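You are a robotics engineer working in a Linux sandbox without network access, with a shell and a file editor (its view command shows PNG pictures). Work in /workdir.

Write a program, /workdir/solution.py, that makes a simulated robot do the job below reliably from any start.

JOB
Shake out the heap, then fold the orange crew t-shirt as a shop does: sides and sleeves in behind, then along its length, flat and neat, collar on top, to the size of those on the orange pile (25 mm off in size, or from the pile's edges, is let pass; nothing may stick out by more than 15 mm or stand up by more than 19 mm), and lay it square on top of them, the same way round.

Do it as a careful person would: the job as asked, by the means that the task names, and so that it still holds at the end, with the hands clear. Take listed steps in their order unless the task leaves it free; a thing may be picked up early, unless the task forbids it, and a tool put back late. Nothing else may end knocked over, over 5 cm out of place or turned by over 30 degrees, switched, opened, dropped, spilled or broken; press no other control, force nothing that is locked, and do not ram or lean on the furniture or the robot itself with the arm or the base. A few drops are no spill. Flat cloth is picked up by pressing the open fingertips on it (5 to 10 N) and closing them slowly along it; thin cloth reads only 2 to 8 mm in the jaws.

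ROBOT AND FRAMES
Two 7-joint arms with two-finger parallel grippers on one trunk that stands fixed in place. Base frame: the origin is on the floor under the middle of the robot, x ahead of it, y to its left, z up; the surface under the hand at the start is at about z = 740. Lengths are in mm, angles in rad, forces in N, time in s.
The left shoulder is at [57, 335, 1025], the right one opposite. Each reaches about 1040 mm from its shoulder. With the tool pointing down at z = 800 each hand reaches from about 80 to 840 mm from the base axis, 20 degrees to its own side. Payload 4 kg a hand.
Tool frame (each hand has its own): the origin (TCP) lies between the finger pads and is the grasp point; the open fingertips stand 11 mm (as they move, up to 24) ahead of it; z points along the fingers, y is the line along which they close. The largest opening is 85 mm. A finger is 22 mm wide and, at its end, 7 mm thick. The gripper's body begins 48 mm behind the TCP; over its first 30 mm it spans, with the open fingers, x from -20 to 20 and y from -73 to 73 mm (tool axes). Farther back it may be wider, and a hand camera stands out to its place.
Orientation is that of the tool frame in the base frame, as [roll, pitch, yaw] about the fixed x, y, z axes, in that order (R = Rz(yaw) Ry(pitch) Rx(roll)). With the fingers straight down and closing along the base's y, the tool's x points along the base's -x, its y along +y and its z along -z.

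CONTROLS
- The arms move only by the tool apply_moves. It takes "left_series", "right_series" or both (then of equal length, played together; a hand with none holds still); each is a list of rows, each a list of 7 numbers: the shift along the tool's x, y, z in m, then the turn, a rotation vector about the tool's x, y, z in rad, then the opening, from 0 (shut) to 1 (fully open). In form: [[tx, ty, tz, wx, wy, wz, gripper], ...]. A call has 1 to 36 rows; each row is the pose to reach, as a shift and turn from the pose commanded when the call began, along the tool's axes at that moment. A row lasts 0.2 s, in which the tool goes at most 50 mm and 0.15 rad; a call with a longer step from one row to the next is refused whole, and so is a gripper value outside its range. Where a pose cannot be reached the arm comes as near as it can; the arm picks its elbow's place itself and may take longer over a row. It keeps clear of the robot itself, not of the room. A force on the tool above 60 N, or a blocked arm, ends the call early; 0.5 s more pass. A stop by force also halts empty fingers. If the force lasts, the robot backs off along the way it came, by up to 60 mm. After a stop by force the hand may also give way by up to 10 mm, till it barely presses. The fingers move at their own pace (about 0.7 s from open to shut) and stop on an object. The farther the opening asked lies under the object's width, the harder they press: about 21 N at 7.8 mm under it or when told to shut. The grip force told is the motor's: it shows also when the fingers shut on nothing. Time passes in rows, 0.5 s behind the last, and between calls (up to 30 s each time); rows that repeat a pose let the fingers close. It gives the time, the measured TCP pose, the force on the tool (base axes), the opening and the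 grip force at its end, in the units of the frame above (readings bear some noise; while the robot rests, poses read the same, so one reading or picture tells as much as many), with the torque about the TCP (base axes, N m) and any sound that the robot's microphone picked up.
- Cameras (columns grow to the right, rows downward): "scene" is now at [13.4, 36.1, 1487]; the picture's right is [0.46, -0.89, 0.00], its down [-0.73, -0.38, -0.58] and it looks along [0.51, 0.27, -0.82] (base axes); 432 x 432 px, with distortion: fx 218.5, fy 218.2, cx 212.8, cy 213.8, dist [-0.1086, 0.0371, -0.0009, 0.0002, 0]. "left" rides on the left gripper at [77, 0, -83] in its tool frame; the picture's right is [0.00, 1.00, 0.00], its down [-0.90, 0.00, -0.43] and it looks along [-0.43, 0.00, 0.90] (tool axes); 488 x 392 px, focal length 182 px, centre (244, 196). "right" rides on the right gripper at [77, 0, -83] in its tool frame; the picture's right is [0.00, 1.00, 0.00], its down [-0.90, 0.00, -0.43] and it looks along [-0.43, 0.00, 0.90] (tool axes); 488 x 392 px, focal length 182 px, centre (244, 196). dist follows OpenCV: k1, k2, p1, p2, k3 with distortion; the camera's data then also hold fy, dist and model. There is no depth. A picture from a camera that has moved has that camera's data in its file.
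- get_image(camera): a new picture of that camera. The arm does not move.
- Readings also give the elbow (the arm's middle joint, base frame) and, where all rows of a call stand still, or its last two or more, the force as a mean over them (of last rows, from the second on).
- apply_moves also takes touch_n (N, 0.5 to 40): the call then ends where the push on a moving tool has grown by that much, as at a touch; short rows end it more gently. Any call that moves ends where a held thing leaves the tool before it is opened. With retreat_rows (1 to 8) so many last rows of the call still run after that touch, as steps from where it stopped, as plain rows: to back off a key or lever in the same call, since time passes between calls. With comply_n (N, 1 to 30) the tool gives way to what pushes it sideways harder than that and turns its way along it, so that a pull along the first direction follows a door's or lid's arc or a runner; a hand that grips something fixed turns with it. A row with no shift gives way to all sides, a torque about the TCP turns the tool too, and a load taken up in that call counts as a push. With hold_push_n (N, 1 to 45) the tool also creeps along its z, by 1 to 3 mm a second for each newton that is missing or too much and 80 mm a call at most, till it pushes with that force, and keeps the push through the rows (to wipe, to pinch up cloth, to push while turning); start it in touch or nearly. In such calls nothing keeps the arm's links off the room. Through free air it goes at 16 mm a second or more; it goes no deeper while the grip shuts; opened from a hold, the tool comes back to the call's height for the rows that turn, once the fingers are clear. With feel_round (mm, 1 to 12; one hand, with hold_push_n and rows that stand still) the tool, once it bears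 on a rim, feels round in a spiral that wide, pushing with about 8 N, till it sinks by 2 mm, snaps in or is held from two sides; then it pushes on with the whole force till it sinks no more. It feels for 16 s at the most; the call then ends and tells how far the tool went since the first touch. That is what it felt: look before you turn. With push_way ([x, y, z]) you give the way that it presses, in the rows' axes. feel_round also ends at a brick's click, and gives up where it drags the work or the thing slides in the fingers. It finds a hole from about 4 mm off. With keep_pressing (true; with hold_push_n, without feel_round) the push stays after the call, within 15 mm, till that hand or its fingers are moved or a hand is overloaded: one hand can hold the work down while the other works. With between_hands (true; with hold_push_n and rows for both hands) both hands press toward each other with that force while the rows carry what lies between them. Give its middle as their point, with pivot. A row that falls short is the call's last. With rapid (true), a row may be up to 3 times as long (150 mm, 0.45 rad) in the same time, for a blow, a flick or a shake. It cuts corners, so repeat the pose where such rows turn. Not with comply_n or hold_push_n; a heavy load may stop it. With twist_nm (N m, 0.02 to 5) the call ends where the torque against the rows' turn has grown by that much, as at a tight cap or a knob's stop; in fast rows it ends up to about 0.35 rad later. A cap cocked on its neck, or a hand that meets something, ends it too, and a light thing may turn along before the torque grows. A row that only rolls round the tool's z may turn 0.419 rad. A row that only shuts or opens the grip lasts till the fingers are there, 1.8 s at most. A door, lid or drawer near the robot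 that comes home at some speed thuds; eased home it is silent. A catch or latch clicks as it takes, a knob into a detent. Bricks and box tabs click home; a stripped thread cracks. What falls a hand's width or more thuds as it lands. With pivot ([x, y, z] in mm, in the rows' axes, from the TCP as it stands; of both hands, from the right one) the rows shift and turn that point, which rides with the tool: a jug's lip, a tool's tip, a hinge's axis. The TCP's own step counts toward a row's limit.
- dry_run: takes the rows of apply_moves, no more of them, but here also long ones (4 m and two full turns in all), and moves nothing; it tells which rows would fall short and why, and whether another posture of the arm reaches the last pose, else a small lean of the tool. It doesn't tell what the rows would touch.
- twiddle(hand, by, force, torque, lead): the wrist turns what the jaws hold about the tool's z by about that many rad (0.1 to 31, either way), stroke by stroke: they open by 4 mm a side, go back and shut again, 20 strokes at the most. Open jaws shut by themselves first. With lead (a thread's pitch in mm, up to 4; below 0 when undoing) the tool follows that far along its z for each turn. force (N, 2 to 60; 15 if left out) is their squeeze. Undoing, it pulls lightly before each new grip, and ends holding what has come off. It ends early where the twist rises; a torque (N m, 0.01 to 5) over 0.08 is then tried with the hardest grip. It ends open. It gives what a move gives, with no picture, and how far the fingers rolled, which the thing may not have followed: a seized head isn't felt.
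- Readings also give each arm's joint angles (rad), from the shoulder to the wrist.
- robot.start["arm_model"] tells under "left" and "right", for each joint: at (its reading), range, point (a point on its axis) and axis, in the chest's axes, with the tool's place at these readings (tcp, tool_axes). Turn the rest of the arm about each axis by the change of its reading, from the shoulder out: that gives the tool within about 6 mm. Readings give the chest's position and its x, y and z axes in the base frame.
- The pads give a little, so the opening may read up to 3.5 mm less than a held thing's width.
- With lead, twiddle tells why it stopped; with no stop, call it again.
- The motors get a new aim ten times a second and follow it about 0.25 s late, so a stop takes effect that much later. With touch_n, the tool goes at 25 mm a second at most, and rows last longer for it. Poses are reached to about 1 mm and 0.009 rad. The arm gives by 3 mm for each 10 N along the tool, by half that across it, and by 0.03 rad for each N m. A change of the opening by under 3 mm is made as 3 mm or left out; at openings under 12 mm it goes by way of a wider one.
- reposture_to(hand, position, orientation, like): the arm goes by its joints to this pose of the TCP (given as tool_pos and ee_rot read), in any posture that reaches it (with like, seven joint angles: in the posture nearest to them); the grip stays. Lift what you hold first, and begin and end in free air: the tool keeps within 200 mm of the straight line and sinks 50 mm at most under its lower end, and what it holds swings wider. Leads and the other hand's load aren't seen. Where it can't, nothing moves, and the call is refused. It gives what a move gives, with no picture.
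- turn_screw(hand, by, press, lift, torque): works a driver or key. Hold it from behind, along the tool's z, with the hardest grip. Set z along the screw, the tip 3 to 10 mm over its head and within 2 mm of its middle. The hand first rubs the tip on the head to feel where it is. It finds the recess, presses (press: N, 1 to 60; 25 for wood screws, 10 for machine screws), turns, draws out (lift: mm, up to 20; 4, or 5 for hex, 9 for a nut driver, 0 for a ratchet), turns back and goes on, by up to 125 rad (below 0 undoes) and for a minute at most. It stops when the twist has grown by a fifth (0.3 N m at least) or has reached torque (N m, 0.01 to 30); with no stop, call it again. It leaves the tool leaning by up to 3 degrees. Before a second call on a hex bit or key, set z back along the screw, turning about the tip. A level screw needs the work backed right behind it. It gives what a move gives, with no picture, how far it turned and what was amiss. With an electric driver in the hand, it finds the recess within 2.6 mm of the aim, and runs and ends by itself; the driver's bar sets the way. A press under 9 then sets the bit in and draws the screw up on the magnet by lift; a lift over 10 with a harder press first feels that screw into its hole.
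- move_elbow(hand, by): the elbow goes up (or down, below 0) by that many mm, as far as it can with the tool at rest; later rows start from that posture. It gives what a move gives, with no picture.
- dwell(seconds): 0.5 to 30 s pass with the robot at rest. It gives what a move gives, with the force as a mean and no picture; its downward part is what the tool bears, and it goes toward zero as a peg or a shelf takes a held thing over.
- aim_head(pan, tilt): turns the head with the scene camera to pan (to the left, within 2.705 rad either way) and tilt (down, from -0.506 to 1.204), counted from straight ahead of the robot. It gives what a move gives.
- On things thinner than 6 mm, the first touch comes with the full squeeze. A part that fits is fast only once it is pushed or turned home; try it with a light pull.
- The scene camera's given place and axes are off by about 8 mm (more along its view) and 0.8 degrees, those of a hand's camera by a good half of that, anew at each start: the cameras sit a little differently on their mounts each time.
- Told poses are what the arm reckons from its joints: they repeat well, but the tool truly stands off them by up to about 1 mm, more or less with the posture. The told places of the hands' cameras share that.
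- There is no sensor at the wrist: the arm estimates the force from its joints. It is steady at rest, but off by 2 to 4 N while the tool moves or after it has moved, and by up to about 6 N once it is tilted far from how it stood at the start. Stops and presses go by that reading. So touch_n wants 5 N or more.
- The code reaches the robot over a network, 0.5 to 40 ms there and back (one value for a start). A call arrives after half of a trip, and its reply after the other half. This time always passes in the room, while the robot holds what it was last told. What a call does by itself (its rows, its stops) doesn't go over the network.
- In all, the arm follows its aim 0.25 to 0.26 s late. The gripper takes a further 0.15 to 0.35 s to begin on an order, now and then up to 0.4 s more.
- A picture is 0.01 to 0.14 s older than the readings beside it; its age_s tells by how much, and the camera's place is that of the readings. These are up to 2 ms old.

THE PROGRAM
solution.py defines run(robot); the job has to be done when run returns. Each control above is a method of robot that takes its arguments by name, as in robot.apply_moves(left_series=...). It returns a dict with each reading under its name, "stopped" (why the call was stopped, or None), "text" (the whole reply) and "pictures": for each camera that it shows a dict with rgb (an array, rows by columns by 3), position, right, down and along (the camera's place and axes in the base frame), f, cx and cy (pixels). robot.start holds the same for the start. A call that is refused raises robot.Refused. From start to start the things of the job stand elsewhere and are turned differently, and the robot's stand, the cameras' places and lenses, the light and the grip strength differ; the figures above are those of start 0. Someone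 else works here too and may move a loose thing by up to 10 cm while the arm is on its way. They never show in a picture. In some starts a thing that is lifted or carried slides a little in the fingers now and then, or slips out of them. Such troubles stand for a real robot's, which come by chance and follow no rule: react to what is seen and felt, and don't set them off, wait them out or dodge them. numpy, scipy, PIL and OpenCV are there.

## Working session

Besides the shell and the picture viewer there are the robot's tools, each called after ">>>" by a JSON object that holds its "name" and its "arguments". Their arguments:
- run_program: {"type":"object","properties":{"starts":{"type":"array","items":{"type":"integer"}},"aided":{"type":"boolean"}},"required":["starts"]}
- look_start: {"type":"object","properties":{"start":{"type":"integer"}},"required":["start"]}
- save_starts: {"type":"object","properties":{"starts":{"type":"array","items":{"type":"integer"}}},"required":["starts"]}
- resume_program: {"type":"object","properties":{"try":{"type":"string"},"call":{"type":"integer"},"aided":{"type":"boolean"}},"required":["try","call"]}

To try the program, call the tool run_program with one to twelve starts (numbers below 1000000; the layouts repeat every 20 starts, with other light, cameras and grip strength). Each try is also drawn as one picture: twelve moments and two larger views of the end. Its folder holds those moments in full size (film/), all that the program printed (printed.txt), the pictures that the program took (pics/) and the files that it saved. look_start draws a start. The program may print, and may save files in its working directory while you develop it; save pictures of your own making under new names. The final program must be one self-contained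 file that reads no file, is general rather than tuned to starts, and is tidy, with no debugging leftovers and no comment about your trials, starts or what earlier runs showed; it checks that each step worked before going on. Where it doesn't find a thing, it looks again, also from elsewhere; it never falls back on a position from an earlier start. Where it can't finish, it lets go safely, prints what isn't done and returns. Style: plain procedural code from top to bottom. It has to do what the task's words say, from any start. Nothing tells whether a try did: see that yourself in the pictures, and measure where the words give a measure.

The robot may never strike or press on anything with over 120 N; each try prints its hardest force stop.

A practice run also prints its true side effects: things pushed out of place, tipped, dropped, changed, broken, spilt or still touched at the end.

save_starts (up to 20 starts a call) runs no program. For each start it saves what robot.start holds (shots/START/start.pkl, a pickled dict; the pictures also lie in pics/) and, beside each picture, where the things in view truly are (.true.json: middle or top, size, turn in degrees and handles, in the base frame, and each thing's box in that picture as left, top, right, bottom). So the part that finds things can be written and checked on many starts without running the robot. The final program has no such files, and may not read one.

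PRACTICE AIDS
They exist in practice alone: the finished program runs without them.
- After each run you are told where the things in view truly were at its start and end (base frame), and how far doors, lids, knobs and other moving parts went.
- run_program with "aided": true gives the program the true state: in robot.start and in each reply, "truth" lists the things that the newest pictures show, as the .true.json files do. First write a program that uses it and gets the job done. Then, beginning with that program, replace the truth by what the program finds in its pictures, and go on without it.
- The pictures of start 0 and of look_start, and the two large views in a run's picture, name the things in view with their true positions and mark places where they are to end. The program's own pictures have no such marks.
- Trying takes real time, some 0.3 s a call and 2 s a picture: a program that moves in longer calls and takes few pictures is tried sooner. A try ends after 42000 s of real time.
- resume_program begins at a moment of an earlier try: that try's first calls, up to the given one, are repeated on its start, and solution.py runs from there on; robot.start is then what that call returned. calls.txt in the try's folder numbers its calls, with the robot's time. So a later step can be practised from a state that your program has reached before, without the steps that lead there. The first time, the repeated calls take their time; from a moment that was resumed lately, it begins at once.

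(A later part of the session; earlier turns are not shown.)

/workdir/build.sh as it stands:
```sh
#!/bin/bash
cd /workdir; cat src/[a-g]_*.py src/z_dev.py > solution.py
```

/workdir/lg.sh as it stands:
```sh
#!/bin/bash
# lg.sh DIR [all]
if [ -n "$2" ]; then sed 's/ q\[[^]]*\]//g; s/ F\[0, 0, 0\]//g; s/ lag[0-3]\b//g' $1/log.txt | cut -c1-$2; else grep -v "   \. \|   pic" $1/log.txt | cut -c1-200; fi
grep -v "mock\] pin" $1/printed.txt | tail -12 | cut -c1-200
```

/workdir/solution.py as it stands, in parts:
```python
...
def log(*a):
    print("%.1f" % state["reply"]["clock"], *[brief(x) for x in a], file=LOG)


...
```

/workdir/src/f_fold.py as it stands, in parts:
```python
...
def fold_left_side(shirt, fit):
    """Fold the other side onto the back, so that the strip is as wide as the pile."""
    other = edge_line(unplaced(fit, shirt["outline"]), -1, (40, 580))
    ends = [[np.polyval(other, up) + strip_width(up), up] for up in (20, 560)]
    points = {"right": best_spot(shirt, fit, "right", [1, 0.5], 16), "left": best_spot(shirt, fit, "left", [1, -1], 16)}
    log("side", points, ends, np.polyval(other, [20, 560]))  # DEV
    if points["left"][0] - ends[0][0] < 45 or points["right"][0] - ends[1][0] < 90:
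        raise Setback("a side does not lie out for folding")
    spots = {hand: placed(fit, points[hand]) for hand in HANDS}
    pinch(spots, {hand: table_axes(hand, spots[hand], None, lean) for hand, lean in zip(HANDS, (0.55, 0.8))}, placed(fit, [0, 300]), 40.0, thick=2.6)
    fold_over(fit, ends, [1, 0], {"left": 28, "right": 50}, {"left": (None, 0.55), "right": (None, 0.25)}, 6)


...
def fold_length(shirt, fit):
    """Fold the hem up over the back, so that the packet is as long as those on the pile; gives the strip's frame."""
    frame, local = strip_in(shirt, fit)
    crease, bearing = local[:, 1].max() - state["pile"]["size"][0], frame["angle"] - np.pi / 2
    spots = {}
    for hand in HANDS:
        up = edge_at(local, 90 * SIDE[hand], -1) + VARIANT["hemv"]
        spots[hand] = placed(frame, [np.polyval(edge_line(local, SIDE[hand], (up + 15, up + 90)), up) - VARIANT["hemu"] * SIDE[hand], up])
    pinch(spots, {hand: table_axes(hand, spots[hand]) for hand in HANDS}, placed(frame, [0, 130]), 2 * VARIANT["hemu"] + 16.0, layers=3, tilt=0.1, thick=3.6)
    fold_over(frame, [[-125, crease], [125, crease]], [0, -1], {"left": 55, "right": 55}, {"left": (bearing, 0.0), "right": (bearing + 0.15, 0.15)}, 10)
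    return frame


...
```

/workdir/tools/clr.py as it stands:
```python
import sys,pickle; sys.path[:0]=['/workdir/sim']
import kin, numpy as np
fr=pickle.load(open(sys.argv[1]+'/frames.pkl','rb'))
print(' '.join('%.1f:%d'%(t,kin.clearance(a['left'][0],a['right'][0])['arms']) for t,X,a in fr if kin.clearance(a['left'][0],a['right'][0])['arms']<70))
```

```bash
cd /workdir; sleep 200; cat /tmp/ff.out | tail; for d in local/f_12 local/f_13; do echo == $d; ./lg.sh $d | tail -14; python3 tools/clr.py $d; done; grep -E "   \. " local/f_12/log.txt | sed 's/ F\[[^]]*\]//g; s/ lag[0-3]\b//g; s/press_and_shut<//; s/, /,/g' | cut -c1-175 | tail -48 | awk 'NR%2==0 || /lag/'
```

```text
== local/f_12
36.0 pinch {left=[903,353] right=[914,126]} 44
41.7 pinch {left=[898,347] right=[908,131]} 56
46.5 pinch {left=[893,341] right=[902,136]} 68
51.9 edge 22 0.46 0.96 [16,-10]
51.9 short [-19,23]
54.8 edge 10 0.75 0.96 [4.23,2.13]
58.5 strip [[-140,-166],[171,161]] 308 651
58.5 packet [303,333] 338 0.05
58.5 pinch {left=[594,345] right=[589,123]} 64
64.3 pinch {left=[588,339] right=[583,127]} 76
69.4 pinch {left=[582,334]} 88
77.2 over pile
80.5 on pile
END t=85 active=70 real=159 maxF=34 {'arms': (7, 24.8), 'mast': (79, 16.4), 'table': (36, 47.8), 'wall': (108, 16.2), 'self': (171, 12.8)}
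20.5:32 21.0:46 21.5:54 22.0:54 22.5:46 23.0:50 23.5:54 24.0:55 24.5:15 25.0:10 25.5:37 26.0:60 26.5:60 27.0:57 27.5:51 28.0:15 28.5:9 29.0:35 29.5:60 30.0:68
== local/f_13
31.7 edge 40 0.04 0.96 [-0.73,7.74]
31.7 short [-1.13,13]
32.6 edge 40 0.04 0.96 [1.08,1.41]
32.6 short [2.17,2.73]
36.6 strip [[-132,-167],[112,143]] -4.49 663
36.6 pinch {left=[910,355] right=[920,150]} 56
42.5 pinch {left=[904,349] right=[913,155]} 68
47.5 pinch {left=[899,343] right=[907,159]} 80
53.0 edge 17 0.54 0.91 [29,-7.34]
56.7 strip [[-158,-170],[138,149]] 287 639
56.7 packet [304,300] 337 0.00
56.7 pinch {left=[600,324] right=[625,106]} 64
62.5 pinch {left=[594,319] right=[618,110]} 76
67.6 pinch {left=[588,313] right=[611,114]} 88
14.2   . swing_over<fold_over 2 | l [905,172,789] w1.5 q[0.1,1.3,-0.2,0.6,0.2,0.8,-0.1] | r [387,169,788] w1.5 q[1.2,0.8,0.3,2.0,0.3,-0.3,-0.6]  t12
15.8   . fold_over<fold_right_side 1 | l [906,173,782] w1.5 q[0.1,1.3,-0.2,0.6,0.2,0.8,-0.1] | r [388,184,781] w1.5 q[1.2,0.8,0.3,1.9,0.3,-0.3,-0.6]  t16
19.1   . look<fold_and_lay 7 | l [358,380,1294] w85.0 q[-0.4,-0.2,-0.1,1.3,-0.1,1.7,0.3] | r [372,37,1192] w85.0 q[0.9,0.1,-0.1,1.4,0.1,1.3,-0.2]  t19
21.4   . pinch 9 | l [870,479,770] w40.0 lag4 q[-0.2,1.2,-0.0,0.9,0.0,0.5,-0.0] | r [399,535,768] w40.0 lag4 q[1.2,1.4,-0.2,0.6,0.3,0.4,-0.2]  t21
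22.7   . pinch 3 | l [870,479,791] w1.5 q[-0.2,1.1,-0.0,0.9,0.0,0.5,-0.0] | r [398,534,789] w1.5 q[1.2,1.4,-0.2,0.6,0.3,0.4,-0.2]  t24
24.8   . spread_out<pinch 4 | l [870,479,866] w40.0 q[-0.2,1.1,-0.0,0.9,0.0,0.7,-0.0] | r [398,534,864] w40.0 q[1.1,1.3,-0.2,0.6,0.3,0.5,-0.1]  t28
26.1   . pinch 4 | l [866,474,768] w52.0 lag4 q[-0.2,1.2,-0.0,0.9,0.0,0.5,-0.0] | r [404,530,767] w52.0 lag4 q[1.1,1.4,-0.2,0.6,0.3,0.3,-0.2]  t29
27.4   . pinch 3 | l [864,473,790] w2.6 q[-0.2,1.1,-0.0,0.9,0.0,0.5,-0.0] | r [403,527,788] w2.6 q[1.1,1.3,-0.2,0.6,0.3,0.4,-0.2]  t32
31.0   . swing_over<fold_over 2 | l [868,266,791] w2.6 q[0.1,1.1,-0.1,1.0,0.1,0.5,-0.0] | r [412,222,790] w2.6 q[0.9,0.9,-0.2,1.3,0.2,0.7,-0.2]  t40
32.6   . fold_over<fold_left_side 1 | l [874,270,784] w2.6 q[0.0,1.1,-0.1,1.0,0.1,0.5,-0.0] | r [421,197,784] w2.6 q[0.9,0.9,-0.2,1.4,0.2,0.6,-0.2]  t44
36.0   . look<fold_and_lay 7 | l [358,380,1294] w85.0 q[-0.2,-0.2,0.1,1.3,-0.1,1.7,0.2] | r [372,37,1192] w85.0 q[0.7,0.1,-0.2,1.4,0.1,1.3,-0.3]  t48
39.5   . pinch 3 | l [894,355,792] w2.4 q[-0.1,1.3,0.0,0.5,-0.2,0.9,0.1] | r [898,115,789] w2.4 q[0.4,1.4,-0.2,0.6,0.1,0.3,0.0]  t53
41.7   . spread_out<pinch 4 | l [894,355,868] w44.0 q[-0.1,1.2,0.0,0.4,-0.2,1.1,0.1] | r [898,115,866] w44.0 q[0.4,1.3,-0.2,0.6,0.1,0.4,0.0]  t57
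43.0   . pinch 4 | l [890,348,770] w56.0 lag4 q[-0.1,1.3,0.0,0.6,-0.2,0.9,0.1] | r [895,122,767] w56.0 q[0.4,1.4,-0.2,0.6,0.1,0.2,0.0]  t59
44.3   . pinch 3 | l [888,349,793] w2.0 q[-0.1,1.3,0.0,0.6,-0.2,0.9,0.1] | r [892,121,788] w2.0 q[0.4,1.4,-0.2,0.6,0.1,0.2,0.0]  t62
46.5   . spread_out<pinch 4 | l [888,349,868] w44.0 q[-0.1,1.2,0.0,0.5,-0.2,1.1,0.1] | r [892,121,864] w44.0 q[0.4,1.3,-0.2,0.6,0.1,0.3,-0.0]  t66
49.2   . pinch 3 | l [883,343,790] w1.6 q[-0.0,1.2,0.0,0.6,-0.2,0.9,0.1] | r [887,126,787] w3.1 q[0.4,1.4,-0.2,0.6,0.1,0.2,-0.0]  t72
54.8   . swing_over<fold_over 12 | l [466,347,797] w1.6 q[-0.0,0.6,0.1,2.0,-0.1,0.6,0.0] | r [435,144,798] w3.1 q[1.0,0.9,0.1,1.4,0.0,0.8,-0.8]  t85
57.0   . let_go<fold_over 4 | l [428,345,887] w24.0 q[0.0,0.4,0.1,2.0,-0.0,0.8,0.0] | r [397,142,889] w24.0 q[1.1,0.7,0.1,1.4,0.1,1.0,-0.8]  t91
60.6   . pinch 8 | l [596,349,771] w64.0 lag6 q[-0.1,0.9,0.1,1.4,-0.3,1.0,1.7] | r [592,119,769] w64.0 lag4 q[0.6,1.2,-0.1,0.6,-0.1,1.3,1.0]  t100
62.7   . spread_out<pinch 1 | l [597,350,774] w2.2 q[-0.1,0.9,0.1,1.3,-0.3,1.0,1.7] | r [593,118,776] w3.7 q[0.6,1.2,-0.1,0.6,-0.1,1.3,1.0]  t105
65.6   . pinch 4 | l [590,343,767] w76.0 lag5 q[-0.1,0.9,0.1,1.4,-0.3,1.0,1.7] | r [585,124,767] w76.0 lag5 q[0.6,1.2,-0.1,0.7,-0.1,1.3,1.0]  t112
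67.8   . spread_out<pinch 1 | l [591,344,774] w3.6 q[-0.1,0.9,0.1,1.4,-0.3,1.0,1.7]  t118
70.7   . pinch 4 | l [583,336,761] w85.0 q[-0.1,0.9,0.1,1.4,-0.3,1.0,1.7]  t124
77.2   . lift_onto_pile<fold_and_lay 22 | l [913,-110,1136] w5.0 q[0.3,1.1,-0.5,0.9,-0.1,-0.4,1.5] | r [876,-339,1148] w5.1 q[-0.1,0.6,-0.1,1.2,-0.3,0.2,1.5]  t139
80.5   . lift_onto_pile<fold_and_lay 14 | l [605,-60,824] w5.0 q[0.6,0.9,0.1,1.3,-0.3,0.7,1.2] | r [571,-287,831] w5.1 lag6 q[-0.0,0.7,-0.0,1.6,-0.2,0.8,1.4]  t146
82.1   . let_go<lift_onto_pile 5 | l [546,-50,922] w30.0 q[0.7,0.6,0.1,1.4,-0.3,0.8,1.2] | r [512,-277,923] w30.0 q[0.0,0.5,-0.0,1.7,-0.2,1.0,1.3]  t150
84.9   . finale<fold_and_lay 3 | r [515,-228,1093] w85.0 q[0.6,0.1,0.3,1.7,0.1,0.9,-0.3]  t157Traceback (most recent call last):
  File "/workdir/tools/clr.py", line 3, in <module>
    fr=pickle.load(open(sys.argv[1]+'/frames.pkl','rb'))
                   ~~~~^^^^^^^^^^^^^^^^^^^^^^^^^^^^^^^^
FileNotFoundError: [Errno 2] No such file or directory: 'local/f_13/frames.pkl'
```

```bash
cd /workdir; sed -i 's/{"left": (bearing, 0.0), "right": (bearing + 0.15, 0.15)}/{"left": (bearing - 0.3, 0.05), "right": (bearing + 0.7, 0.4)}/; s/zip(HANDS, (0.55, 0.8))/zip(HANDS, (0.58, 0.86))/' src/f_fold.py; ./build.sh; python3 -c "import ast;ast.parse(open('solution.py').read())"; tail -3 /tmp/ff.out; python3 tools/clr.py local/f_13; mkdir -p old/b012; cp src/*.py old/b012/
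```

```text
20.0:29 20.5:0 21.0:27 21.5:27 22.0:25 22.5:18 23.0:27 23.5:28 24.0:14 24.5:-22 25.0:-7 25.5:25 26.0:33 26.5:33 27.0:25 27.5:7 28.0:-42 28.5:-39 29.0:-10 29.5:17 30.0:21 30.5:27 31.0:31 31.5:41 32.0:47 32.5:52 33.0:53 33.5:54 34.0:59 34.5:46 35.0:56 52.0:65 52.5:56 53.0:55 53.5:55 54.0:55 54.5:55 55.0:55
```

>>> {"name": "run_program", "arguments": {"starts": [136,137,138,139,140,141,142,143,144,145,146,147], "aided": true}}

```text
start 136: the simulator could not run this start; take another

start 137: the simulator could not run this start; take another

start 138: the simulator could not run this start; take another

start 139: the program ran to its end; ended at 126 s after 59 calls; force stops 0; side effects: shirt is still touched; picture: runs/012_start139/film.png
truly, at the start (base frame, mm): orange crew t-shirt middle [447.0, 253.0, 784.0], its own corners (two of the hem, then the upper outer ends) [[353.0, 245.0, 743.0], [457.0, 271.0, 742.0], [366.0, 128.0, 752.0], [378.0, 312.0, 741.0]], the middle of its top edge [556.0, 221.0, 744.0], 12% lying open
truly, at the end (base frame, mm): orange crew t-shirt middle [470.0, 308.0, 751.0], its own corners (two of the hem, then the upper outer ends) [[790.0, 554.0, 750.0], [375.0, 598.0, 754.0], [227.0, 97.0, 678.0], [601.0, 405.0, 778.0]], the middle of its top edge [352.0, 135.0, 756.0], 48% lying open; folded crew t-shirt middle [599.0, -222.0, 769.0], turned -85.0 degrees; folded crew t-shirt middle [614.0, -212.0, 749.0], turned -88.0 degrees
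out of time

start 140: the simulator could not run this start; take another

start 141: the simulator could not run this start; take another

start 142: the program ran to its end; ended at 142 s after 69 calls; force stops 0; side effects: shirt is still touched; picture: runs/012_start142/film.png
truly, at the start (base frame, mm): orange crew t-shirt middle [446.0, 253.0, 784.0], its own corners (two of the hem, then the upper outer ends) [[353.0, 245.0, 743.0], [457.0, 271.0, 742.0], [366.0, 128.0, 752.0], [378.0, 312.0, 741.0]], the middle of its top edge [556.0, 221.0, 744.0], 12% lying open
truly, at the end (base frame, mm): orange crew t-shirt middle [438.0, 282.0, 753.0], its own corners (two of the hem, then the upper outer ends) [[795.0, 552.0, 745.0], [327.0, 527.0, 742.0], [301.0, 33.0, 770.0], [364.0, 447.0, 741.0]], the middle of its top edge [261.0, 109.0, 742.0], 50% lying open
out of time

start 143: the simulator could not run this start; take another

start 144: the simulator could not run this start; take another

start 145: the simulator could not run this start; take another

start 146: the program ran to its end; ended at 144 s after 90 calls; force stops 0; side effects: none; picture: runs/012_start146/film.png
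truly, at the start (base frame, mm): orange crew t-shirt middle [463.0, 208.0, 784.0], its own corners (two of the hem, then the upper outer ends) [[557.0, 215.0, 743.0], [453.0, 189.0, 742.0], [544.0, 333.0, 752.0], [532.0, 148.0, 741.0]], the middle of its top edge [354.0, 239.0, 744.0], 12% lying open; folded crew t-shirt middle [514.0, -188.0, 769.0], turned -105.0 degrees; folded crew t-shirt middle [529.0, -182.0, 749.0], turned -107.0 degrees
truly, at the end (base frame, mm): orange crew t-shirt middle [485.0, -162.0, 793.0], its own corners (two of the hem, then the upper outer ends) [[613.0, -140.0, 783.0], [546.0, -279.0, 785.0], [558.0, -225.0, 780.0], [582.0, -167.0, 784.0]], the middle of its top edge [682.0, -178.0, 781.0], 31% lying open; folded crew t-shirt middle [514.0, -188.0, 769.0], turned -105.0 degrees; folded crew t-shirt middle [529.0, -182.0, 749.0], turned -107.0 degrees

start 147: the program ran to its end; ended at 79 s after 40 calls; force stops 1, the hardest at 60 N; side effects: none; picture: runs/012_start147/film.png
truly, at the start (base frame, mm): orange crew t-shirt middle [463.0, 207.0, 784.0], its own corners (two of the hem, then the upper outer ends) [[557.0, 215.0, 743.0], [453.0, 189.0, 742.0], [544.0, 333.0, 752.0], [532.0, 148.0, 741.0]], the middle of its top edge [354.0, 239.0, 744.0], 12% lying open
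truly, at the end (base frame, mm): orange crew t-shirt middle [547.0, 254.0, 744.0], its own corners (two of the hem, then the upper outer ends) [[819.0, 494.0, 750.0], [892.0, 97.0, 747.0], [374.0, -79.0, 766.0], [362.0, 578.0, 749.0]], the middle of its top edge [261.0, 225.0, 742.0], 89% lying open
out of time
```

```bash
cd /workdir; for k in $(seq 136 147); do d=runs/012_start$k; echo "== $k $(stat -c %y $d/log.txt | cut -c12-19) $(tail -1 $d/log.txt | sed 's/ q\[[^]]*\]//g; s/ F\[[^]]*\]//g' | cut -c1-150)"; done; for k in 146 139; do grep -oE "^[0-9.]+   \. [a-z_<]+ [0-9]+|t[0-9]+$" runs/012_start$k/log.txt | paste - - | awk '{print $1,$3,$4,$5}' | tr '\n' ';' | cut -c1-2500; echo; done; free -g; nproc
```

```text
== 136 09:31:11 81.3   . take_lowest_point<lay_from_far_ends 9 | l [520,639,1081] w85.2 lag1 | r [450,256,1545] w8.1 lag3  t5023
== 137 08:08:53 10.8   . press_and_shut<pinch 5 | l [481,660,1150] w85.2 lag1 | r [388,133,764] w50.4 lag1  t59
== 138 08:08:59 13.2   . press_and_shut<pinch 5 | l [480,660,1150] w85.2 lag1 | r [384,135,765] w50.4 lag1  t91
== 139 10:00:23 126.4 FIT {score=474 origin=[606,580] angle=3.02 ink=0.00 face=None area=156 neck=0.00 sh=[0.00,0.00] sl=[0.00,0.20] side=[0.00,0.89] hem=[0.31,0.74]}
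== 140 08:09:01 11.1   . press_and_shut<pinch 5 | l [480,660,1150] w85.1 lag1 | r [389,132,765] w50.5 lag1  t64
== 141 08:09:01 12.1   . press_and_shut<pinch 5 | l [480,660,1150] w85.2 lag0 | r [397,139,765] w50.3 lag0  t64
== 142 10:08:48 141.7 FIT {score=404 origin=[914,137] angle=1.22 ink=0.00 face=None area=171 neck=0.80 sh=[0.35,0.20] sl=[0.42,0.02] side=[0.00,0.00] hem=[0.00,0.00]}
== 143 08:08:50 13.6   . press_and_shut<pinch 5 | l [480,660,1150] w85.1 lag1 | r [390,133,766] w50.6 lag1  t81
== 144 08:08:41 10.6   . press_and_shut<pinch 5 | l [481,660,1150] w85.3 lag1 | r [393,128,765] w50.4 lag1  t46
== 145 08:08:57 11.7   . press_and_shut<pinch 5 | l [480,660,1150] w85.3 lag0 | r [524,321,767] w50.5 lag1  t62
== 146 10:04:07 144.4   pic right {centre=[485,-162,793] corners=[[293,-261,795],[616,-337,798],[683,-51,762],[344,-7.00,785]] top_z=821 own_corners=[[613,-140,783],[
== 147 09:29:00 78.5 FIT {score=1359 origin=[919,266] angle=1.61 ink=0.00 face=None area=320 neck=0.77 sh=[0.89,0.71] sl=[0.31,0.90] side=[0.06,0.96] hem=[0.17,0.32]}
3.7 begin<run 12 t9;5.9 find_pile<begin 2 t14;7.0 find_pile<begin 3 t17;8.7 look<shake_out 4 t22;10.3 take_with<take_anywhere 3 t27;12.4 press_and_shut<pinch 5 t65;14.9 press_and_shut<pinch 3 t484;17.4 take_lowest_point<lay_from_far_ends 8 t849;20.4 shake<take_lowest_point 6 t1124;23.5 take_lowest_point<lay_from_far_ends 12 t1403;25.5 take_lowest_point<lay_from_far_ends 6 t1603;27.6 press_and_shut<pinch 8 t1807;30.7 press_and_shut<pinch 3 t2108;34.1 raise_between<lay_from_far_ends 10 t2445;36.0 raise_between<lay_from_far_ends 4 t2585;38.7 raise_between<lay_from_far_ends 11 t2787;41.1 lay_down<lay_from_far_ends 9 t2924;44.4 lay_down<lay_from_far_ends 13 t3237;45.2 spread_out<lay_down 1 t3306;47.3 spread_out<lay_down 4 t3427;50.3 look<shake_out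 7 t3698;53.0 press_and_shut<pinch 9 t3914;58.9 press_and_shut<pinch 3 t4292;63.2 swing_over<open_flap 19 t4498;64.1 fold_right_side<fold_and_lay 1 t4538;66.9 swing_over<fold_over 11 t4658;68.2 swing_over<fold_over 3 t4728;69.2 swing_over<fold_over 2 t4763;69.9 fold_over<fold_right_side 1 t4797;71.8 let_go<fold_over 4 t4848;74.7 look<fold_and_lay 7 t4857;77.9 press_and_shut<pinch 9 t4872;84.6 press_and_shut<pinch 3 t5019;89.1 swing_over<fold_over 11 t5412;90.8 swing_over<fold_over 2 t5589;91.5 fold_over<fold_left_side 1 t5628;93.4 let_go<fold_over 4 t5685;96.6 look<fold_and_lay 7 t5718;100.8 press_and_shut<pinch 9 t5775;103.2 press_and_shut<pinch 3 t5868;104.7 spread_out<pinch 1 t5914;106.6 spread_out<pinch 4 t5949;108.2 press_and_shut<pinch 4 t5977;110.8 press_and_shut<pinch 3 t6039;114.4 swing_over<fold_over 11 t6168;115.4 swing_over<fold_over 2 t6217;116.3 swing_over<fold_over 2 t6265;117.1 fold_over<fold_length 1 t6302;118.9 let_go<fold_over 4 t6371;120.9 look<fold_and_lay 5 t6387;123.6 press_and_shut<pinch 8 t6413;127.3 press_and_shut<pinch 3 t6582;131.8 lift_onto_pile<fold_and_lay 20 t6730;136.1 lift_onto_pile<fold_and_lay 15 t6885;138.4 let_go<lift_onto_pile 5 t6942;139.8 let_go<lift_onto_pile 4 t6964;143.1 finale<fold_and_lay 5 t6969;144.4 finale<fold_and_lay 3 t6973;

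3.7 begin<run 12 t7;5.9 find_pile<begin 2 t12;8.4 look<shake_out 4 t18;10.0 take_with<take_anywhere 3 t23;11.5 press_and_shut<pinch 5 t39;14.0 press_and_shut<pinch 3 t320;16.9 take_lowest_point<lay_from_far_ends 8 t766;19.6 shake<take_lowest_point 6 t1021;23.6 take_lowest_point<lay_from_far_ends 13 t1416;25.6 take_lowest_point<lay_from_far_ends 6 t1617;27.8 press_and_shut<pinch 8 t1825;30.7 press_and_shut<pinch 3 t2131;34.5 raise_between<lay_from_far_ends 10 t2528;37.9 raise_between<lay_from_far_ends 8 t2824;40.6 raise_between<lay_from_far_ends 11 t3028;42.9 lay_down<lay_from_far_ends 9 t3256;46.2 lay_down<lay_from_far_ends 13 t3499;47.0 spread_out<lay_down 1 t3571;49.6 spread_out<lay_down 4 t3798;52.7 look<shake_out 7 t4061;56.1 press_and_shut<pinch 9 t4202;69.0 let_go<free_hands 4 t4861;72.2 look<shake_out 7 t4867;73.8 take_with<take_anywhere 3 t4872;75.6 press_and_shut<pinch 5 t4883;86.3 press_and_shut<pinch 3 t5373;88.9 take_lowest_point<lay_from_far_ends 9 t5636;95.0 shake<take_lowest_point 6 t5845;98.1 take_lowest_point<lay_from_far_ends 12 t5937;100.1 take_lowest_point<lay_from_far_ends 6 t5985;102.2 press_and_shut<pinch 8 t6029;104.5 press_and_shut<pinch 3 t6089;107.9 raise_between<lay_from_far_ends 10 t6204;110.3 raise_between<lay_from_far_ends 5 t6296;113.0 raise_between<lay_from_far_ends 11 t6379;115.4 lay_down<lay_from_far_ends 9 t6451;118.5 lay_down<lay_from_far_ends 11 t6560;119.9 spread_out<lay_down 1 t6610;122.6 spread_out<lay_down 4 t6682;126.4 look<shake_out 6 t6772;

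               total        used        free      shared  buff/cache   available
Mem:               3           0           3           0           0           3
Swap:              0           0           0
2
```

```bash
cd /workdir; ls old; for d in runs/005_start10{0,1} runs/009_start100; do echo == $d; grep -E "   \. " $d/log.txt | sed 's/ q\[[^]]*\]//g; s/ lag[0-3]\b//g' | awk '{d=$1-p; p=$1; printf "%.1f %s\n", d, $0}' | grep -iE "pinch|shut|press" | head -8 | cut -c1-150; done; grep -n -A16 "def press_and_shut\|def pinch" runs/005_start100/solution.py | head -60; python3 - <<'E'
import glob,re,numpy as np
rows=[]
for f in sorted(glob.glob('/workdir/runs/01[012]_*/log.txt')):
    L=[l for l in open(f) if '   . ' in l]
    for a,b,c in zip(L,L[1:],L[2:]):
        if 'press_and_shut' in a and 'press_and_shut' in b:
            W=lambda l:dict((h,float(w)) for h,w in re.findall(r'\| ([lr]) .*? w([\d.]+)',l))
            wb,wc=W(b),W(c); hs=[h for h in wb if wb[h]<20]
            if hs: rows.append((float(b.split()[0])-float(a.split()[0]),[(wb[h],wc.get(h)) for h in hs],W(a)[hs[0]],f[14:26]))
rows.sort(key=lambda r:r[0]); print(len(rows),np.histogram([r[0] for r in rows],[0,2.3,2.7,3.2,3.7,4.2,5,5.7,6.5,7.5,20])[0])
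for r in rows[::9]+rows[-22:]: print('%.1f'%r[0],*r[1:])
E
```

```text
b010
b011
b012
== runs/005_start100
== runs/005_start101
== runs/009_start100
239:def pinch(spots, w=60.0, how="push"):
240-    """spots: {hand: (xy, yaw)}"""
241-    up = {h: low_pose(h, p, a, w, 70) for h, (p, a) in spots.items()}
242-    lo = {h: low_pose(h, p, a, w, 7 if how == "push" else 1.5) for h, (p, a) in spots.items()}
243-    go({h: W(*up[h], w / 85) for h in spots}, {}, {h: W(*lo[h]) for h in spots}, {}, step=90, turn=0.3, rapid=True)
244-    show("  low")
245-    if how == "push":
246-        h0 = list(spots)[0]
247-        go({**{h: W() for h in spots}, "n": 3}, {**{h: W(g=0.0) for h in spots}, "n": S.get("close_n", 3)}, hold_push_n=7.0)
248-    else:
249-        go({**{h: W(S[h]["p"] + [0, 0, 0.02], g=0.35) for h in spots}}, {h: W(S[h]["p"] + [0, 0, tip_ahead(5) - tip_ahead(w) - 2], g=0.0) for h in spots}, {"n": 2})
250-    show("  pinched")
251-
252-
253-def shake(hands, d, n=2):
254-    base = {h: S[h]["p"].copy() for h in hands}
255-    legs = []
132 [ 8 19 31 15 11  4  0 18 22  4]
1.9 [(4.5, 4.5), (2.9, 2.9)] 40.3 011_start127
2.4 [(5.3, 5.3)] 49.1 011_start125
2.5 [(2.9, 2.9)] 50.4 012_start136
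2.7 [(5.5, 5.3)] 50.4 012_start142
2.9 [(3.6, None), (0.0, 62.3)] 46.4 010_start114
2.9 [(3.8, 3.8)] 50.4 010_start112
3.1 [(4.5, 3.9)] 50.1 012_start146
3.5 [(4.4, 4.4)] 50.4 010_start114
3.7 [(5.6, 5.6)] 50.4 010_start123
4.0 [(4.0, 4.0)] 50.8 010_start119
5.9 [(3.9, 3.9)] 32.4 012_start146
6.2 [(3.2, 3.2)] 50.0 010_start122
6.6 [(4.0, 4.0), (4.0, 4.0)] 36.8 010_start121
6.8 [(4.0, 3.6), (4.0, 4.0)] 39.6 010_start121
7.1 [(3.6, 3.6), (3.2, 2.9)] 46.0 010_start116
6.7 [(6.0, 6.0), (3.2, 3.2)] 50.0 011_start125
6.7 [(3.9, 3.9), (3.6, 3.6)] 40.5 012_start146
6.7 [(5.2, 4.8)] 50.5 010_start113
6.7 [(4.5, 4.0), (3.5, 3.2)] 46.5 010_start113
6.7 [(2.4, 2.4)] 32.3 011_start127
6.7 [(2.0, 2.0), (3.6, 3.6)] 40.5 011_start135
6.8 [(4.8, 4.3), (4.3, 4.3)] 40.8 010_start120
6.8 [(4.0, 3.6), (4.0, 4.0)] 39.6 010_start121
6.8 [(2.4, 2.4)] 32.4 012_start147
6.8 [(6.0, 4.8)] 50.4 010_start120
6.9 [(3.5, 3.5), (3.2, 2.8)] 46.5 010_start122
6.9 [(2.8, 2.8)] 50.4 010_start112
6.9 [(5.5, 3.5), (4.0, 3.5)] 40.8 010_start113
6.9 [(4.3, 4.3), (6.5, 6.5)] 35.5 010_start121
7.1 [(4.3, 3.1)] 40.0 011_start131
7.1 [(2.4, 2.0)] 40.0 011_start135
7.1 [(3.6, 3.6), (3.2, 2.9)] 46.0 010_start116
7.1 [(3.3, 3.3)] 40.0 011_start134
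7.5 [(5.5, 5.1), (4.4, 4.4)] 40.5 010_start114
7.9 [(4.4, 4.0), (4.8, 4.8)] 41.2 010_start118
10.7 [(3.6, 3.6)] 50.4 012_start139
11.0 [(2.4, 2.4)] 50.0 010_start123grep: runs/005_start100/log.txt: No such file or directory
grep: runs/005_start101/log.txt: No such file or directory
```

```bash
cd /workdir; for d in runs/004_start* runs/005_start* runs/00[679]_start*; do [ -f $d/calls.txt ] && echo "$d: $(awk '{d=$2-p; p=$2; if($4=="apply_moves") printf "%.1f ", d}' $d/calls.txt)" | cut -c6-200; done | head -30; grep -hE "low|pinched" runs/005_start10[0-4]/printed.txt | cut -c1-110 | head -24; grep -n "how=\|how =" runs/005_start100/solution.py runs/009_start100/solution.py | head
```

```text
004_start1: 5.3 2.9 1.1 
004_start10: 5.3 2.1 1.1 
004_start12: 5.3 2.3 1.2 
004_start13: 5.4 2.1 1.1 
004_start16: 5.3 2.2 1.3 
004_start17: 5.3 2.9 1.9 
004_start2: 5.3 2.3 1.1 
004_start3: 5.3 2.3 1.2 
004_start5: 5.3 2.3 1.1 
004_start6: 5.4 2.1 1.1 
004_start7: 5.5 2.3 1.1 
004_start9: 5.3 2.2 1.1 
005_start100: 3.6 4.0 2.9 5.0 1.0 3.5 2.6 8.3 5.8 4.1 0.9 3.3 2.9 3.8 2.5 3.3 4.3 1.8 2.3 3.9 3.4 3.3 1.3 0.8 3.3 5.2 2.9 
005_start101: 3.5 4.0 2.7 5.0 0.9 3.7 2.6 8.3 4.8 4.0 1.6 3.9 2.4 2.9 4.8 4.9 0.9 3.7 2.7 4.1 2.6 3.2 4.9 3.3 3.0 8.1 2.9 3.2 1.6 0.8 3.3 6.3 2.5 
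005_start102: 3.4 5.3 2.9 5.0 0.9 3.8 3.2 2.7 5.6 4.5 0.9 4.1 2.1 2.8 3.1 4.3 4.7 2.1 5.3 1.9 0.8 0.6 
005_start104: 3.5 3.9 2.8 4.8 1.0 3.2 2.5 4.4 5.1 4.3 1.0 3.6 2.1 4.2 2.5 3.5 4.7 2.3 3.3 7.9 3.4 3.2 2.0 0.8 3.5 3.0 1.6 
005_start105: 3.9 4.0 2.8 5.0 0.9 3.2 2.0 2.9 5.3 4.4 0.9 3.9 2.2 2.4 5.4 5.1 0.9 2.4 2.8 2.3 3.5 4.1 4.6 2.5 5.2 2.4 0.7 1.5 14.9 14.9 9.5 0.8 3.6 5.7 3.2 
005_start106: 3.9 2.2 3.3 3.9 5.7 1.7 5.2 
005_start107: 3.4 2.1 3.9 3.9 5.8 0.9 7.1 2.3 1.5 1.5 2.2 5.6 0.8 5.0 0.9 4.7 1.4 2.7 
005_start108: 3.5 2.8 2.1 3.9 13.1 0.9 2.7 2.6 7.9 3.2 0.7 1.7 0.8 5.2 0.9 4.3 1.7 2.9 
005_start109: 3.6 2.6 4.3 3.4 12.5 0.9 3.4 2.2 6.9 3.9 0.9 2.3 0.8 4.9 0.9 0.9 1.8 2.0 
005_start110: 3.5 2.2 3.5 3.2 5.1 1.0 4.2 2.2 4.9 3.4 0.7 2.0 0.7 14.3 0.9 0.9 2.2 2.3 
005_start111: 3.6 2.5 2.3 3.2 11.5 0.9 3.4 2.4 4.0 2.7 1.0 1.8 0.7 4.8 0.9 1.3 1.8 1.0 
006_start108: 3.5 
007_start108: 3.5 
009_start100: 0.9 1.6 3.7 3.6 3.4 4.5 0.9 4.8 3.5 3.3 4.6 2.9 2.5 2.8 3.3 3.6 4.0 3.3 4.1 2.3 2.8 4.2 
009_start101: 0.9 1.6 3.5 3.7 3.7 4.1 0.9 0.8 3.5 3.4 2.6 2.6 2.7 2.8 2.5 2.8 3.2 3.4 3.7 3.5 4.9 2.3 3.3 4.1 
009_start102: 0.9 1.2 1.7 3.8 3.8 4.2 4.5 0.7 5.3 3.7 2.5 7.1 2.8 2.6 2.8 3.8 3.4 4.1 3.4 4.2 3.0 3.8 4.1 
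009_start103: 0.9 1.0 1.8 2.7 2.5 4.4 2.9 3.2 3.1 4.0 2.5 2.6 2.5 2.5 2.5 3.0 3.8 2.8 2.9 4.2 2.2 3.4 4.2 
  low t=24.0 | l [539.7, 409.2, 926.3] F[0.3, -0.1, -1.1] w6.4 q[-0.17, 0.28, 0.0, 2.19, -0.21, 0.07, 0.23] | 
  pinched t=32.3 | l [539.5, 409.2, 926.4] F[0.3, -0.1, -1.2] w6.4 q[-0.17, 0.28, 0.0, 2.19, -0.21, 0.07, 0.23
  low t=49.5 | l [519.9, 273.6, 766.6] F[-1.3, 0.0, 0.9] w60.7 q[-0.04, 0.76, -0.24, 1.79, 0.28, 0.63, 0.74] |
  pinched t=53.3 | l [521.6, 274.0, 768.9] F[0.7, 0.1, 6.9] w7.9 q[-0.04, 0.76, -0.24, 1.79, 0.29, 0.62, 0.74]
  low t=67.7 | l [383.0, 311.8, 763.0] F[0.2, 0.5, 1.3] w60.7 q[-0.15, 0.62, -0.28, 2.25, 0.5, 0.34, -0.55] | 
  pinched t=71.6 | l [383.8, 311.7, 766.9] F[-0.4, 0.4, 7.3] w4.4 q[-0.16, 0.61, -0.29, 2.24, 0.49, 0.36, -0.5
  low t=23.8 | l [539.2, 409.8, 942.1] F[0.7, 0.5, -1.0] w10.8 q[-0.05, 0.24, 0.14, 2.17, -0.4, 0.14, 0.4] | r
  pinched t=32.1 | l [539.0, 409.9, 942.3] F[1.0, 0.7, -0.9] w10.8 q[-0.06, 0.24, 0.14, 2.17, -0.4, 0.14, 0.4]
  low t=48.8 | l [534.3, 338.4, 765.6] F[1.4, -0.7, -0.8] w60.1 q[-0.15, 0.78, -0.2, 1.75, 0.24, 0.64, 0.92] |
  pinched t=51.7 | l [538.3, 338.9, 765.3] F[3.2, 1.1, 7.8] w7.7 q[-0.15, 0.78, -0.2, 1.75, 0.24, 0.63, 0.92] 
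  low t=68.7 | l [544.5, 408.6, 1120.1] F[1.2, 1.9, -1.0] w6.4 q[0.12, 0.01, 0.3, 1.78, -0.04, 0.74, 0.05] | r
  pinched t=72.8 | l [544.3, 408.6, 1120.2] F[1.3, 1.8, -0.9] w6.4 q[0.12, 0.01, 0.3, 1.78, -0.04, 0.74, 0.05]
  low t=89.8 | l [742.4, 598.8, 869.1] F[1.4, 0.3, -1.4] w6.4 q[-0.36, 0.9, 0.28, 1.18, -0.74, 0.77, 1.04] | r
  pinched t=97.9 | l [742.3, 598.8, 869.2] F[0.8, 0.1, -1.4] w6.4 q[-0.36, 0.9, 0.28, 1.18, -0.74, 0.77, 1.04]
  low t=25.8 | l [540.9, 408.7, 938.6] F[2.0, -0.2, -2.5] w7.1 q[-0.22, 0.26, -0.06, 2.17, 0.06, 0.11, -0.04] 
  pinched t=28.5 | l [541.0, 408.5, 938.7] F[0.4, -0.5, -3.0] w7.1 q[-0.22, 0.26, -0.06, 2.17, 0.06, 0.11, -0.
  low t=45.7 | l [528.0, 305.7, 761.0] F[1.0, -0.1, 3.2] w60.1 q[-0.2, 0.8, -0.38, 1.77, 0.46, 0.65, 0.66] | r
  pinched t=48.5 | l [530.4, 305.5, 767.2] F[0.6, 1.9, 8.5] w6.3 q[-0.2, 0.79, -0.39, 1.77, 0.46, 0.66, 0.66] 
  low t=68.0 | l [483.6, 581.0, 869.5] F[-1.6, 0.1, -0.7] w6.1 q[-1.12, 0.55, -0.5, 2.03, -0.34, 0.27, 1.08] |
  pinched t=69.9 | l [483.6, 581.0, 869.5] F[-1.6, 0.0, -0.7] w6.1 q[-1.12, 0.55, -0.5, 2.03, -0.34, 0.27, 1.0
  low t=23.2 | l [539.6, 409.6, 881.4] F[-1.5, 0.7, -3.5] w10.1 q[-0.23, 0.4, -0.07, 2.25, -0.12, -0.11, 0.15]
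  pinched t=27.6 | l [539.5, 409.6, 881.5] F[-1.6, 0.8, -3.4] w10.1 q[-0.23, 0.4, -0.07, 2.25, -0.12, -0.11, 0
  low t=43.8 | l [591.7, 272.4, 765.8] F[0.2, -1.5, -1.1] w59.8 q[-0.06, 0.88, -0.29, 1.52, 0.31, 0.79, 0.76] 
  pinched t=48.0 | l [594.2, 273.4, 768.2] F[1.9, 1.1, 7.9] w10.1 q[-0.06, 0.87, -0.29, 1.52, 0.32, 0.78, 0.75
runs/005_start100/solution.py:239:def pinch(spots, w=60.0, how="push"):
runs/005_start100/solution.py:242:    lo = {h: low_pose(h, p, a, w, 7 if how == "push" else 1.5) for h, (p, a) in spots.items()}
runs/005_start100/solution.py:245:    if how == "push":
runs/005_start100/solution.py:310:    pinch({o: (t, facing(o, t, ang(d)))}, how=S["how"])
runs/005_start100/solution.py:361:    pinch({h: (t, facing(h, t, 0.0))}, how=S["how"])
runs/005_start100/solution.py:395:        pinch({h: (t, facing(h, t, 0.0)) for h, t in zip(HANDS, T)}, how=S["how"])
runs/005_start100/solution.py:419:    pinch({h: (P[h], yaw[h]) for h in P}, w=50.0, how=S["how"])
runs/005_start100/solution.py:460:    pinch({"left": (t, facing("left", t, ang(cen - C[0])))}, w=50.0, how=S["how"])
runs/005_start100/solution.py:504:    pinch({"right": (t, facing("right", t, ang(b - a)))}, w=50.0, how=S["how"])
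```

```bash
cd /workdir; for k in 136 139 142 146 147; do echo "== $k"; grep -v "   \. \|   pic" runs/012_start$k/log.txt | sed 's/ face=None//' | awk '$1>30' | cut -c1-170 | head -48; done; grep -B3 -A1 "stopped" runs/012_start147/log.txt | cut -c1-250
```

```text
== 136
38.7 span 589 720 720
41.4 depth 482
43.9 lay
54.3 head [0.63,0.41,-0.61,0.52,-0.35,0.25] 211 0.79
54.3 FIT {score=1066 origin=[920,281] angle=1.77 ink=0.00 area=202 neck=0.79 sh=[0.75,0.94] sl=[0.01,0.85] side=[0.00,0.60] hem=[0.00,0.09]}
54.3 crease [-0.85,208] -0.79 [-233,580]
54.3 faint 6.13 3.88
54.3 faint 8 4.97
54.3 flap 204 458
54.3 pinch {left=[446,397]} 32
65.1 FIT {score=1066 origin=[868,300] angle=1.87 ink=0.00 area=202 neck=0.00 sh=[0.00,0.00] sl=[0.08,0.00] side=[0.96,0.00] hem=[0.88,0.00]}
65.1 SETBACK the shirt did not open flat
71.7 FIT {score=578 origin=[501,583] angle=-2.65 ink=72 area=160 neck=0.54 sh=[0.04,0.30] sl=[0.00,0.68] side=[0.12,0.00] hem=[0.00,0.00]}
73.8 pinch {right=[488,-53]} 50
== 139
37.9 span 573 720 719
40.6 depth 426
42.9 lay
52.7 head [1.01,0.41,-1.64,-0.03,0.24,-0.01] 211 0.77
52.7 FIT {score=1174 origin=[922,244] angle=1.72 ink=0.00 area=200 neck=0.79 sh=[0.76,0.96] sl=[0.04,0.93] side=[0.00,0.86] hem=[0.00,0.21]}
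52.7 crease [-0.92,236] 9 [-223,567]
52.7 faint 5.87 2.86
52.7 faint 7.32 4.34
52.7 flap 205 465
52.7 pinch {left=[450,377]} 32
56.1 SETBACK a move was refused: the controller broke the call off; the robot may have moved
72.2 head [0.20,0.37,-0.23,-0.10,-0.03,-0.12] 212 0.84
72.2 FIT {score=1254 origin=[922,244] angle=1.72 ink=0.00 area=201 neck=0.92 sh=[0.83,0.96] sl=[0.07,0.96] side=[0.00,0.86] hem=[0.00,0.20]}
73.8 pinch {right=[329,-0.43]} 50
95.0 hang right 673
98.1 trail 301 691
100.1 pinch {left=[621,285]} 50
110.3 span 631 720 724
113.0 depth 350
115.4 lay
126.4 FIT {score=474 origin=[606,580] angle=3.02 ink=0.00 area=156 neck=0.00 sh=[0.00,0.00] sl=[0.00,0.20] side=[0.00,0.89] hem=[0.31,0.74]}
== 142
38.8 span 581 720 719
41.1 depth 430
43.5 lay
55.0 head [-0.03,0.05,-0.34,0.04,-0.27,0.07] 205 0.83
55.0 FIT {score=1220 origin=[928,263] angle=1.74 ink=0.00 area=207 neck=0.88 sh=[0.78,0.95] sl=[0.18,0.85] side=[0.00,0.73] hem=[0.00,0.22]}
55.0 crease [-0.90,225] 3.48 [-230,578]
55.0 faint 6.44 3.47
55.0 faint 7.28 3.32
55.0 flap 206 470
55.0 pinch {left=[448,385]} 32
66.3 FIT {score=1220 origin=[922,262] angle=1.77 ink=0.00 area=207 neck=0.00 sh=[0.00,0.00] sl=[0.01,0.00] side=[0.96,0.00] hem=[0.60,0.00]}
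66.3 SETBACK the shirt did not open flat
72.2 FIT {score=397 origin=[524,561] angle=-2.71 ink=0.00 area=116 neck=0.63 sh=[0.05,0.39] sl=[0.02,0.42] side=[0.01,0.00] hem=[0.00,0.00]}
74.4 pinch {right=[592,-73]} 50
90.7 hang right 509
94.3 trail 301 520
96.4 pinch {left=[610,272]} 50
113.1 hang left 740
116.9 trail 357 778
116.9 pinch {right=[501,180]} 50
127.6 span 650 720 704
130.4 depth 334
132.9 lay
141.7 FIT {score=404 origin=[914,137] angle=1.22 ink=0.00 area=171 neck=0.80 sh=[0.35,0.20] sl=[0.42,0.02] side=[0.00,0.00] hem=[0.00,0.00]}
== 146
36.0 span 650 720 720
38.7 depth 446
41.1 lay
50.3 FIT {score=1031 origin=[915,268] angle=1.68 ink=0.00 area=189 neck=0.51 sh=[0.87,0.84] sl=[0.09,0.78] side=[0.00,0.90] hem=[0.00,0.36]}
50.3 crease [-0.86,246] 33 [-274,549]
50.3 faint 6.58 3.95
50.3 faint 8 4.21
50.3 flap 237 483
50.3 pinch {left=[427,451]} 32
63.2 FIT {score=1031 origin=[917,214] angle=1.56 ink=0.00 area=189 neck=0.64 sh=[0.20,0.74] sl=[0.13,0.05] side=[0.00,0.36] hem=[0.01,0.00]}
66.9 edge 28 0.04 0.68 [43,-6.61]
66.9 short [84,-6.54]
68.2 edge 29 0.04 0.70 [-2.76,14]
68.2 short [-4.72,25]
69.2 edge 28 0.04 0.96 [1.11,-5.61]
69.2 short [1.91,-10]
74.7 head [-1.04,-0.53,0.43,-0.55,0.77,-1.62] 213 0.78
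74.7 FIT {score=1031 origin=[911,209] angle=1.57 ink=0.00 area=270 neck=0.84 sh=[0.57,0.90] sl=[0.00,0.93] side=[0.00,0.95] hem=[0.02,0.80]}
74.7 side {right=[343,511] left=[224,7.74]} [[110,20],[140,560]] [-144,-144]
74.7 pinch {left=[903,433] right=[399,550]} 40
89.1 edge 26 0.04 0.96 [13,2.50]
89.1 short [27,6.15]
90.8 edge 34 0.04 0.96 [4.60,5.54]
90.8 short [9,11]
96.6 strip [[-127,-152],[111,150]] -6.95 678
96.6 pinch {left=[904,306] right=[886,95]} 44
106.6 pinch {right=[880,100]} 56
114.4 edge 35 0.16 0.96 [7.63,11]
114.4 short [22,16]
115.4 edge 40 0.04 0.96 [7.80,5.21]
115.4 short [11,15]
116.3 edge 40 0.04 0.96 [-1.29,-3.46]
116.3 short [-6.58,-3.02]
120.9 strip [[-143,-153],[132,153]] 314 683
120.9 packet [320,318] 364 -0.01
120.9 pinch {left=[576,308] right=[573,88]} 64
131.8 over pile
136.1 on pile
== 147
42.3 span 650 720 720
45.0 depth 442
47.4 lay
58.0 head [0.02,0.95,-0.51,0.92,0.75,-0.21] 218 0.76
58.0 FIT {score=1300 origin=[923,277] angle=1.64 ink=0.00 area=209 neck=0.74 sh=[0.92,0.95] sl=[0.24,0.94] side=[0.00,0.95] hem=[0.00,0.41]}
58.0 crease [-0.98,256] 15 [-303,548]
58.0 faint 4.81 2.49
58.0 faint 6.93 3.56
58.0 flap 224 485
58.0 pinch {left=[442,465]} 32
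72.0 SETBACK a move was stopped: stopped in row 19 (left hand): the force on the tool passed its limit at 60 N (the readings are from after the stop); the commanded pose 
78.5 head [0.69,0.03,0.70,-0.18,0.58,0.00] 234 0.84
78.5 FIT {score=1359 origin=[919,266] angle=1.61 ink=0.00 area=320 neck=0.77 sh=[0.89,0.71] sl=[0.31,0.90] side=[0.06,0.96] hem=[0.17,0.32]}
58.0 pinch {left=[442,465]} 32
60.7   . press_and_shut<pinch 9 | l [442,466,769] F[0, 0, 4] w32.4 lag2 q[-0.0, 0.7, 0.5, 2.0, -0.6, 0.6, -0.6]  t4362
67.5   . press_and_shut<pinch 3 | l [442,466,793] F[1, -1, 2] w2.4 lag2 q[0.0, 0.6, 0.5, 2.0, -0.5, 0.6, -0.7]  t4672
72.0   . swing_over<open_flap 19 | l [880,79,771] F[2, 0, 3] w2.4 lag11 q[0.3, 1.3, 0.1, 0.6, -0.1, 0.7, 0.1] stopped in row 19 (left hand): the force on the tool passed its limit at 60 N (the readings are from after the stop); the commanded pose is 
72.0 SETBACK a move was stopped: stopped in row 19 (left hand): the force on the tool passed its limit at 60 N (the readings are from after the stop); the commanded pose is now the measured one
74.8   . let_go<free_hands 4 | l [879,79,866] F[2, 0, 4] w40.4 lag5 q[0.3, 1.2, 0.1, 0.5, -0.1, 0.9, 0.0] | r [399,-62,927] F[0, 0, 2] w39.6 lag2 q[0.6, 0.4, -0.1, 1.7, 0.0, 1.0, -1.4]  t4882
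```

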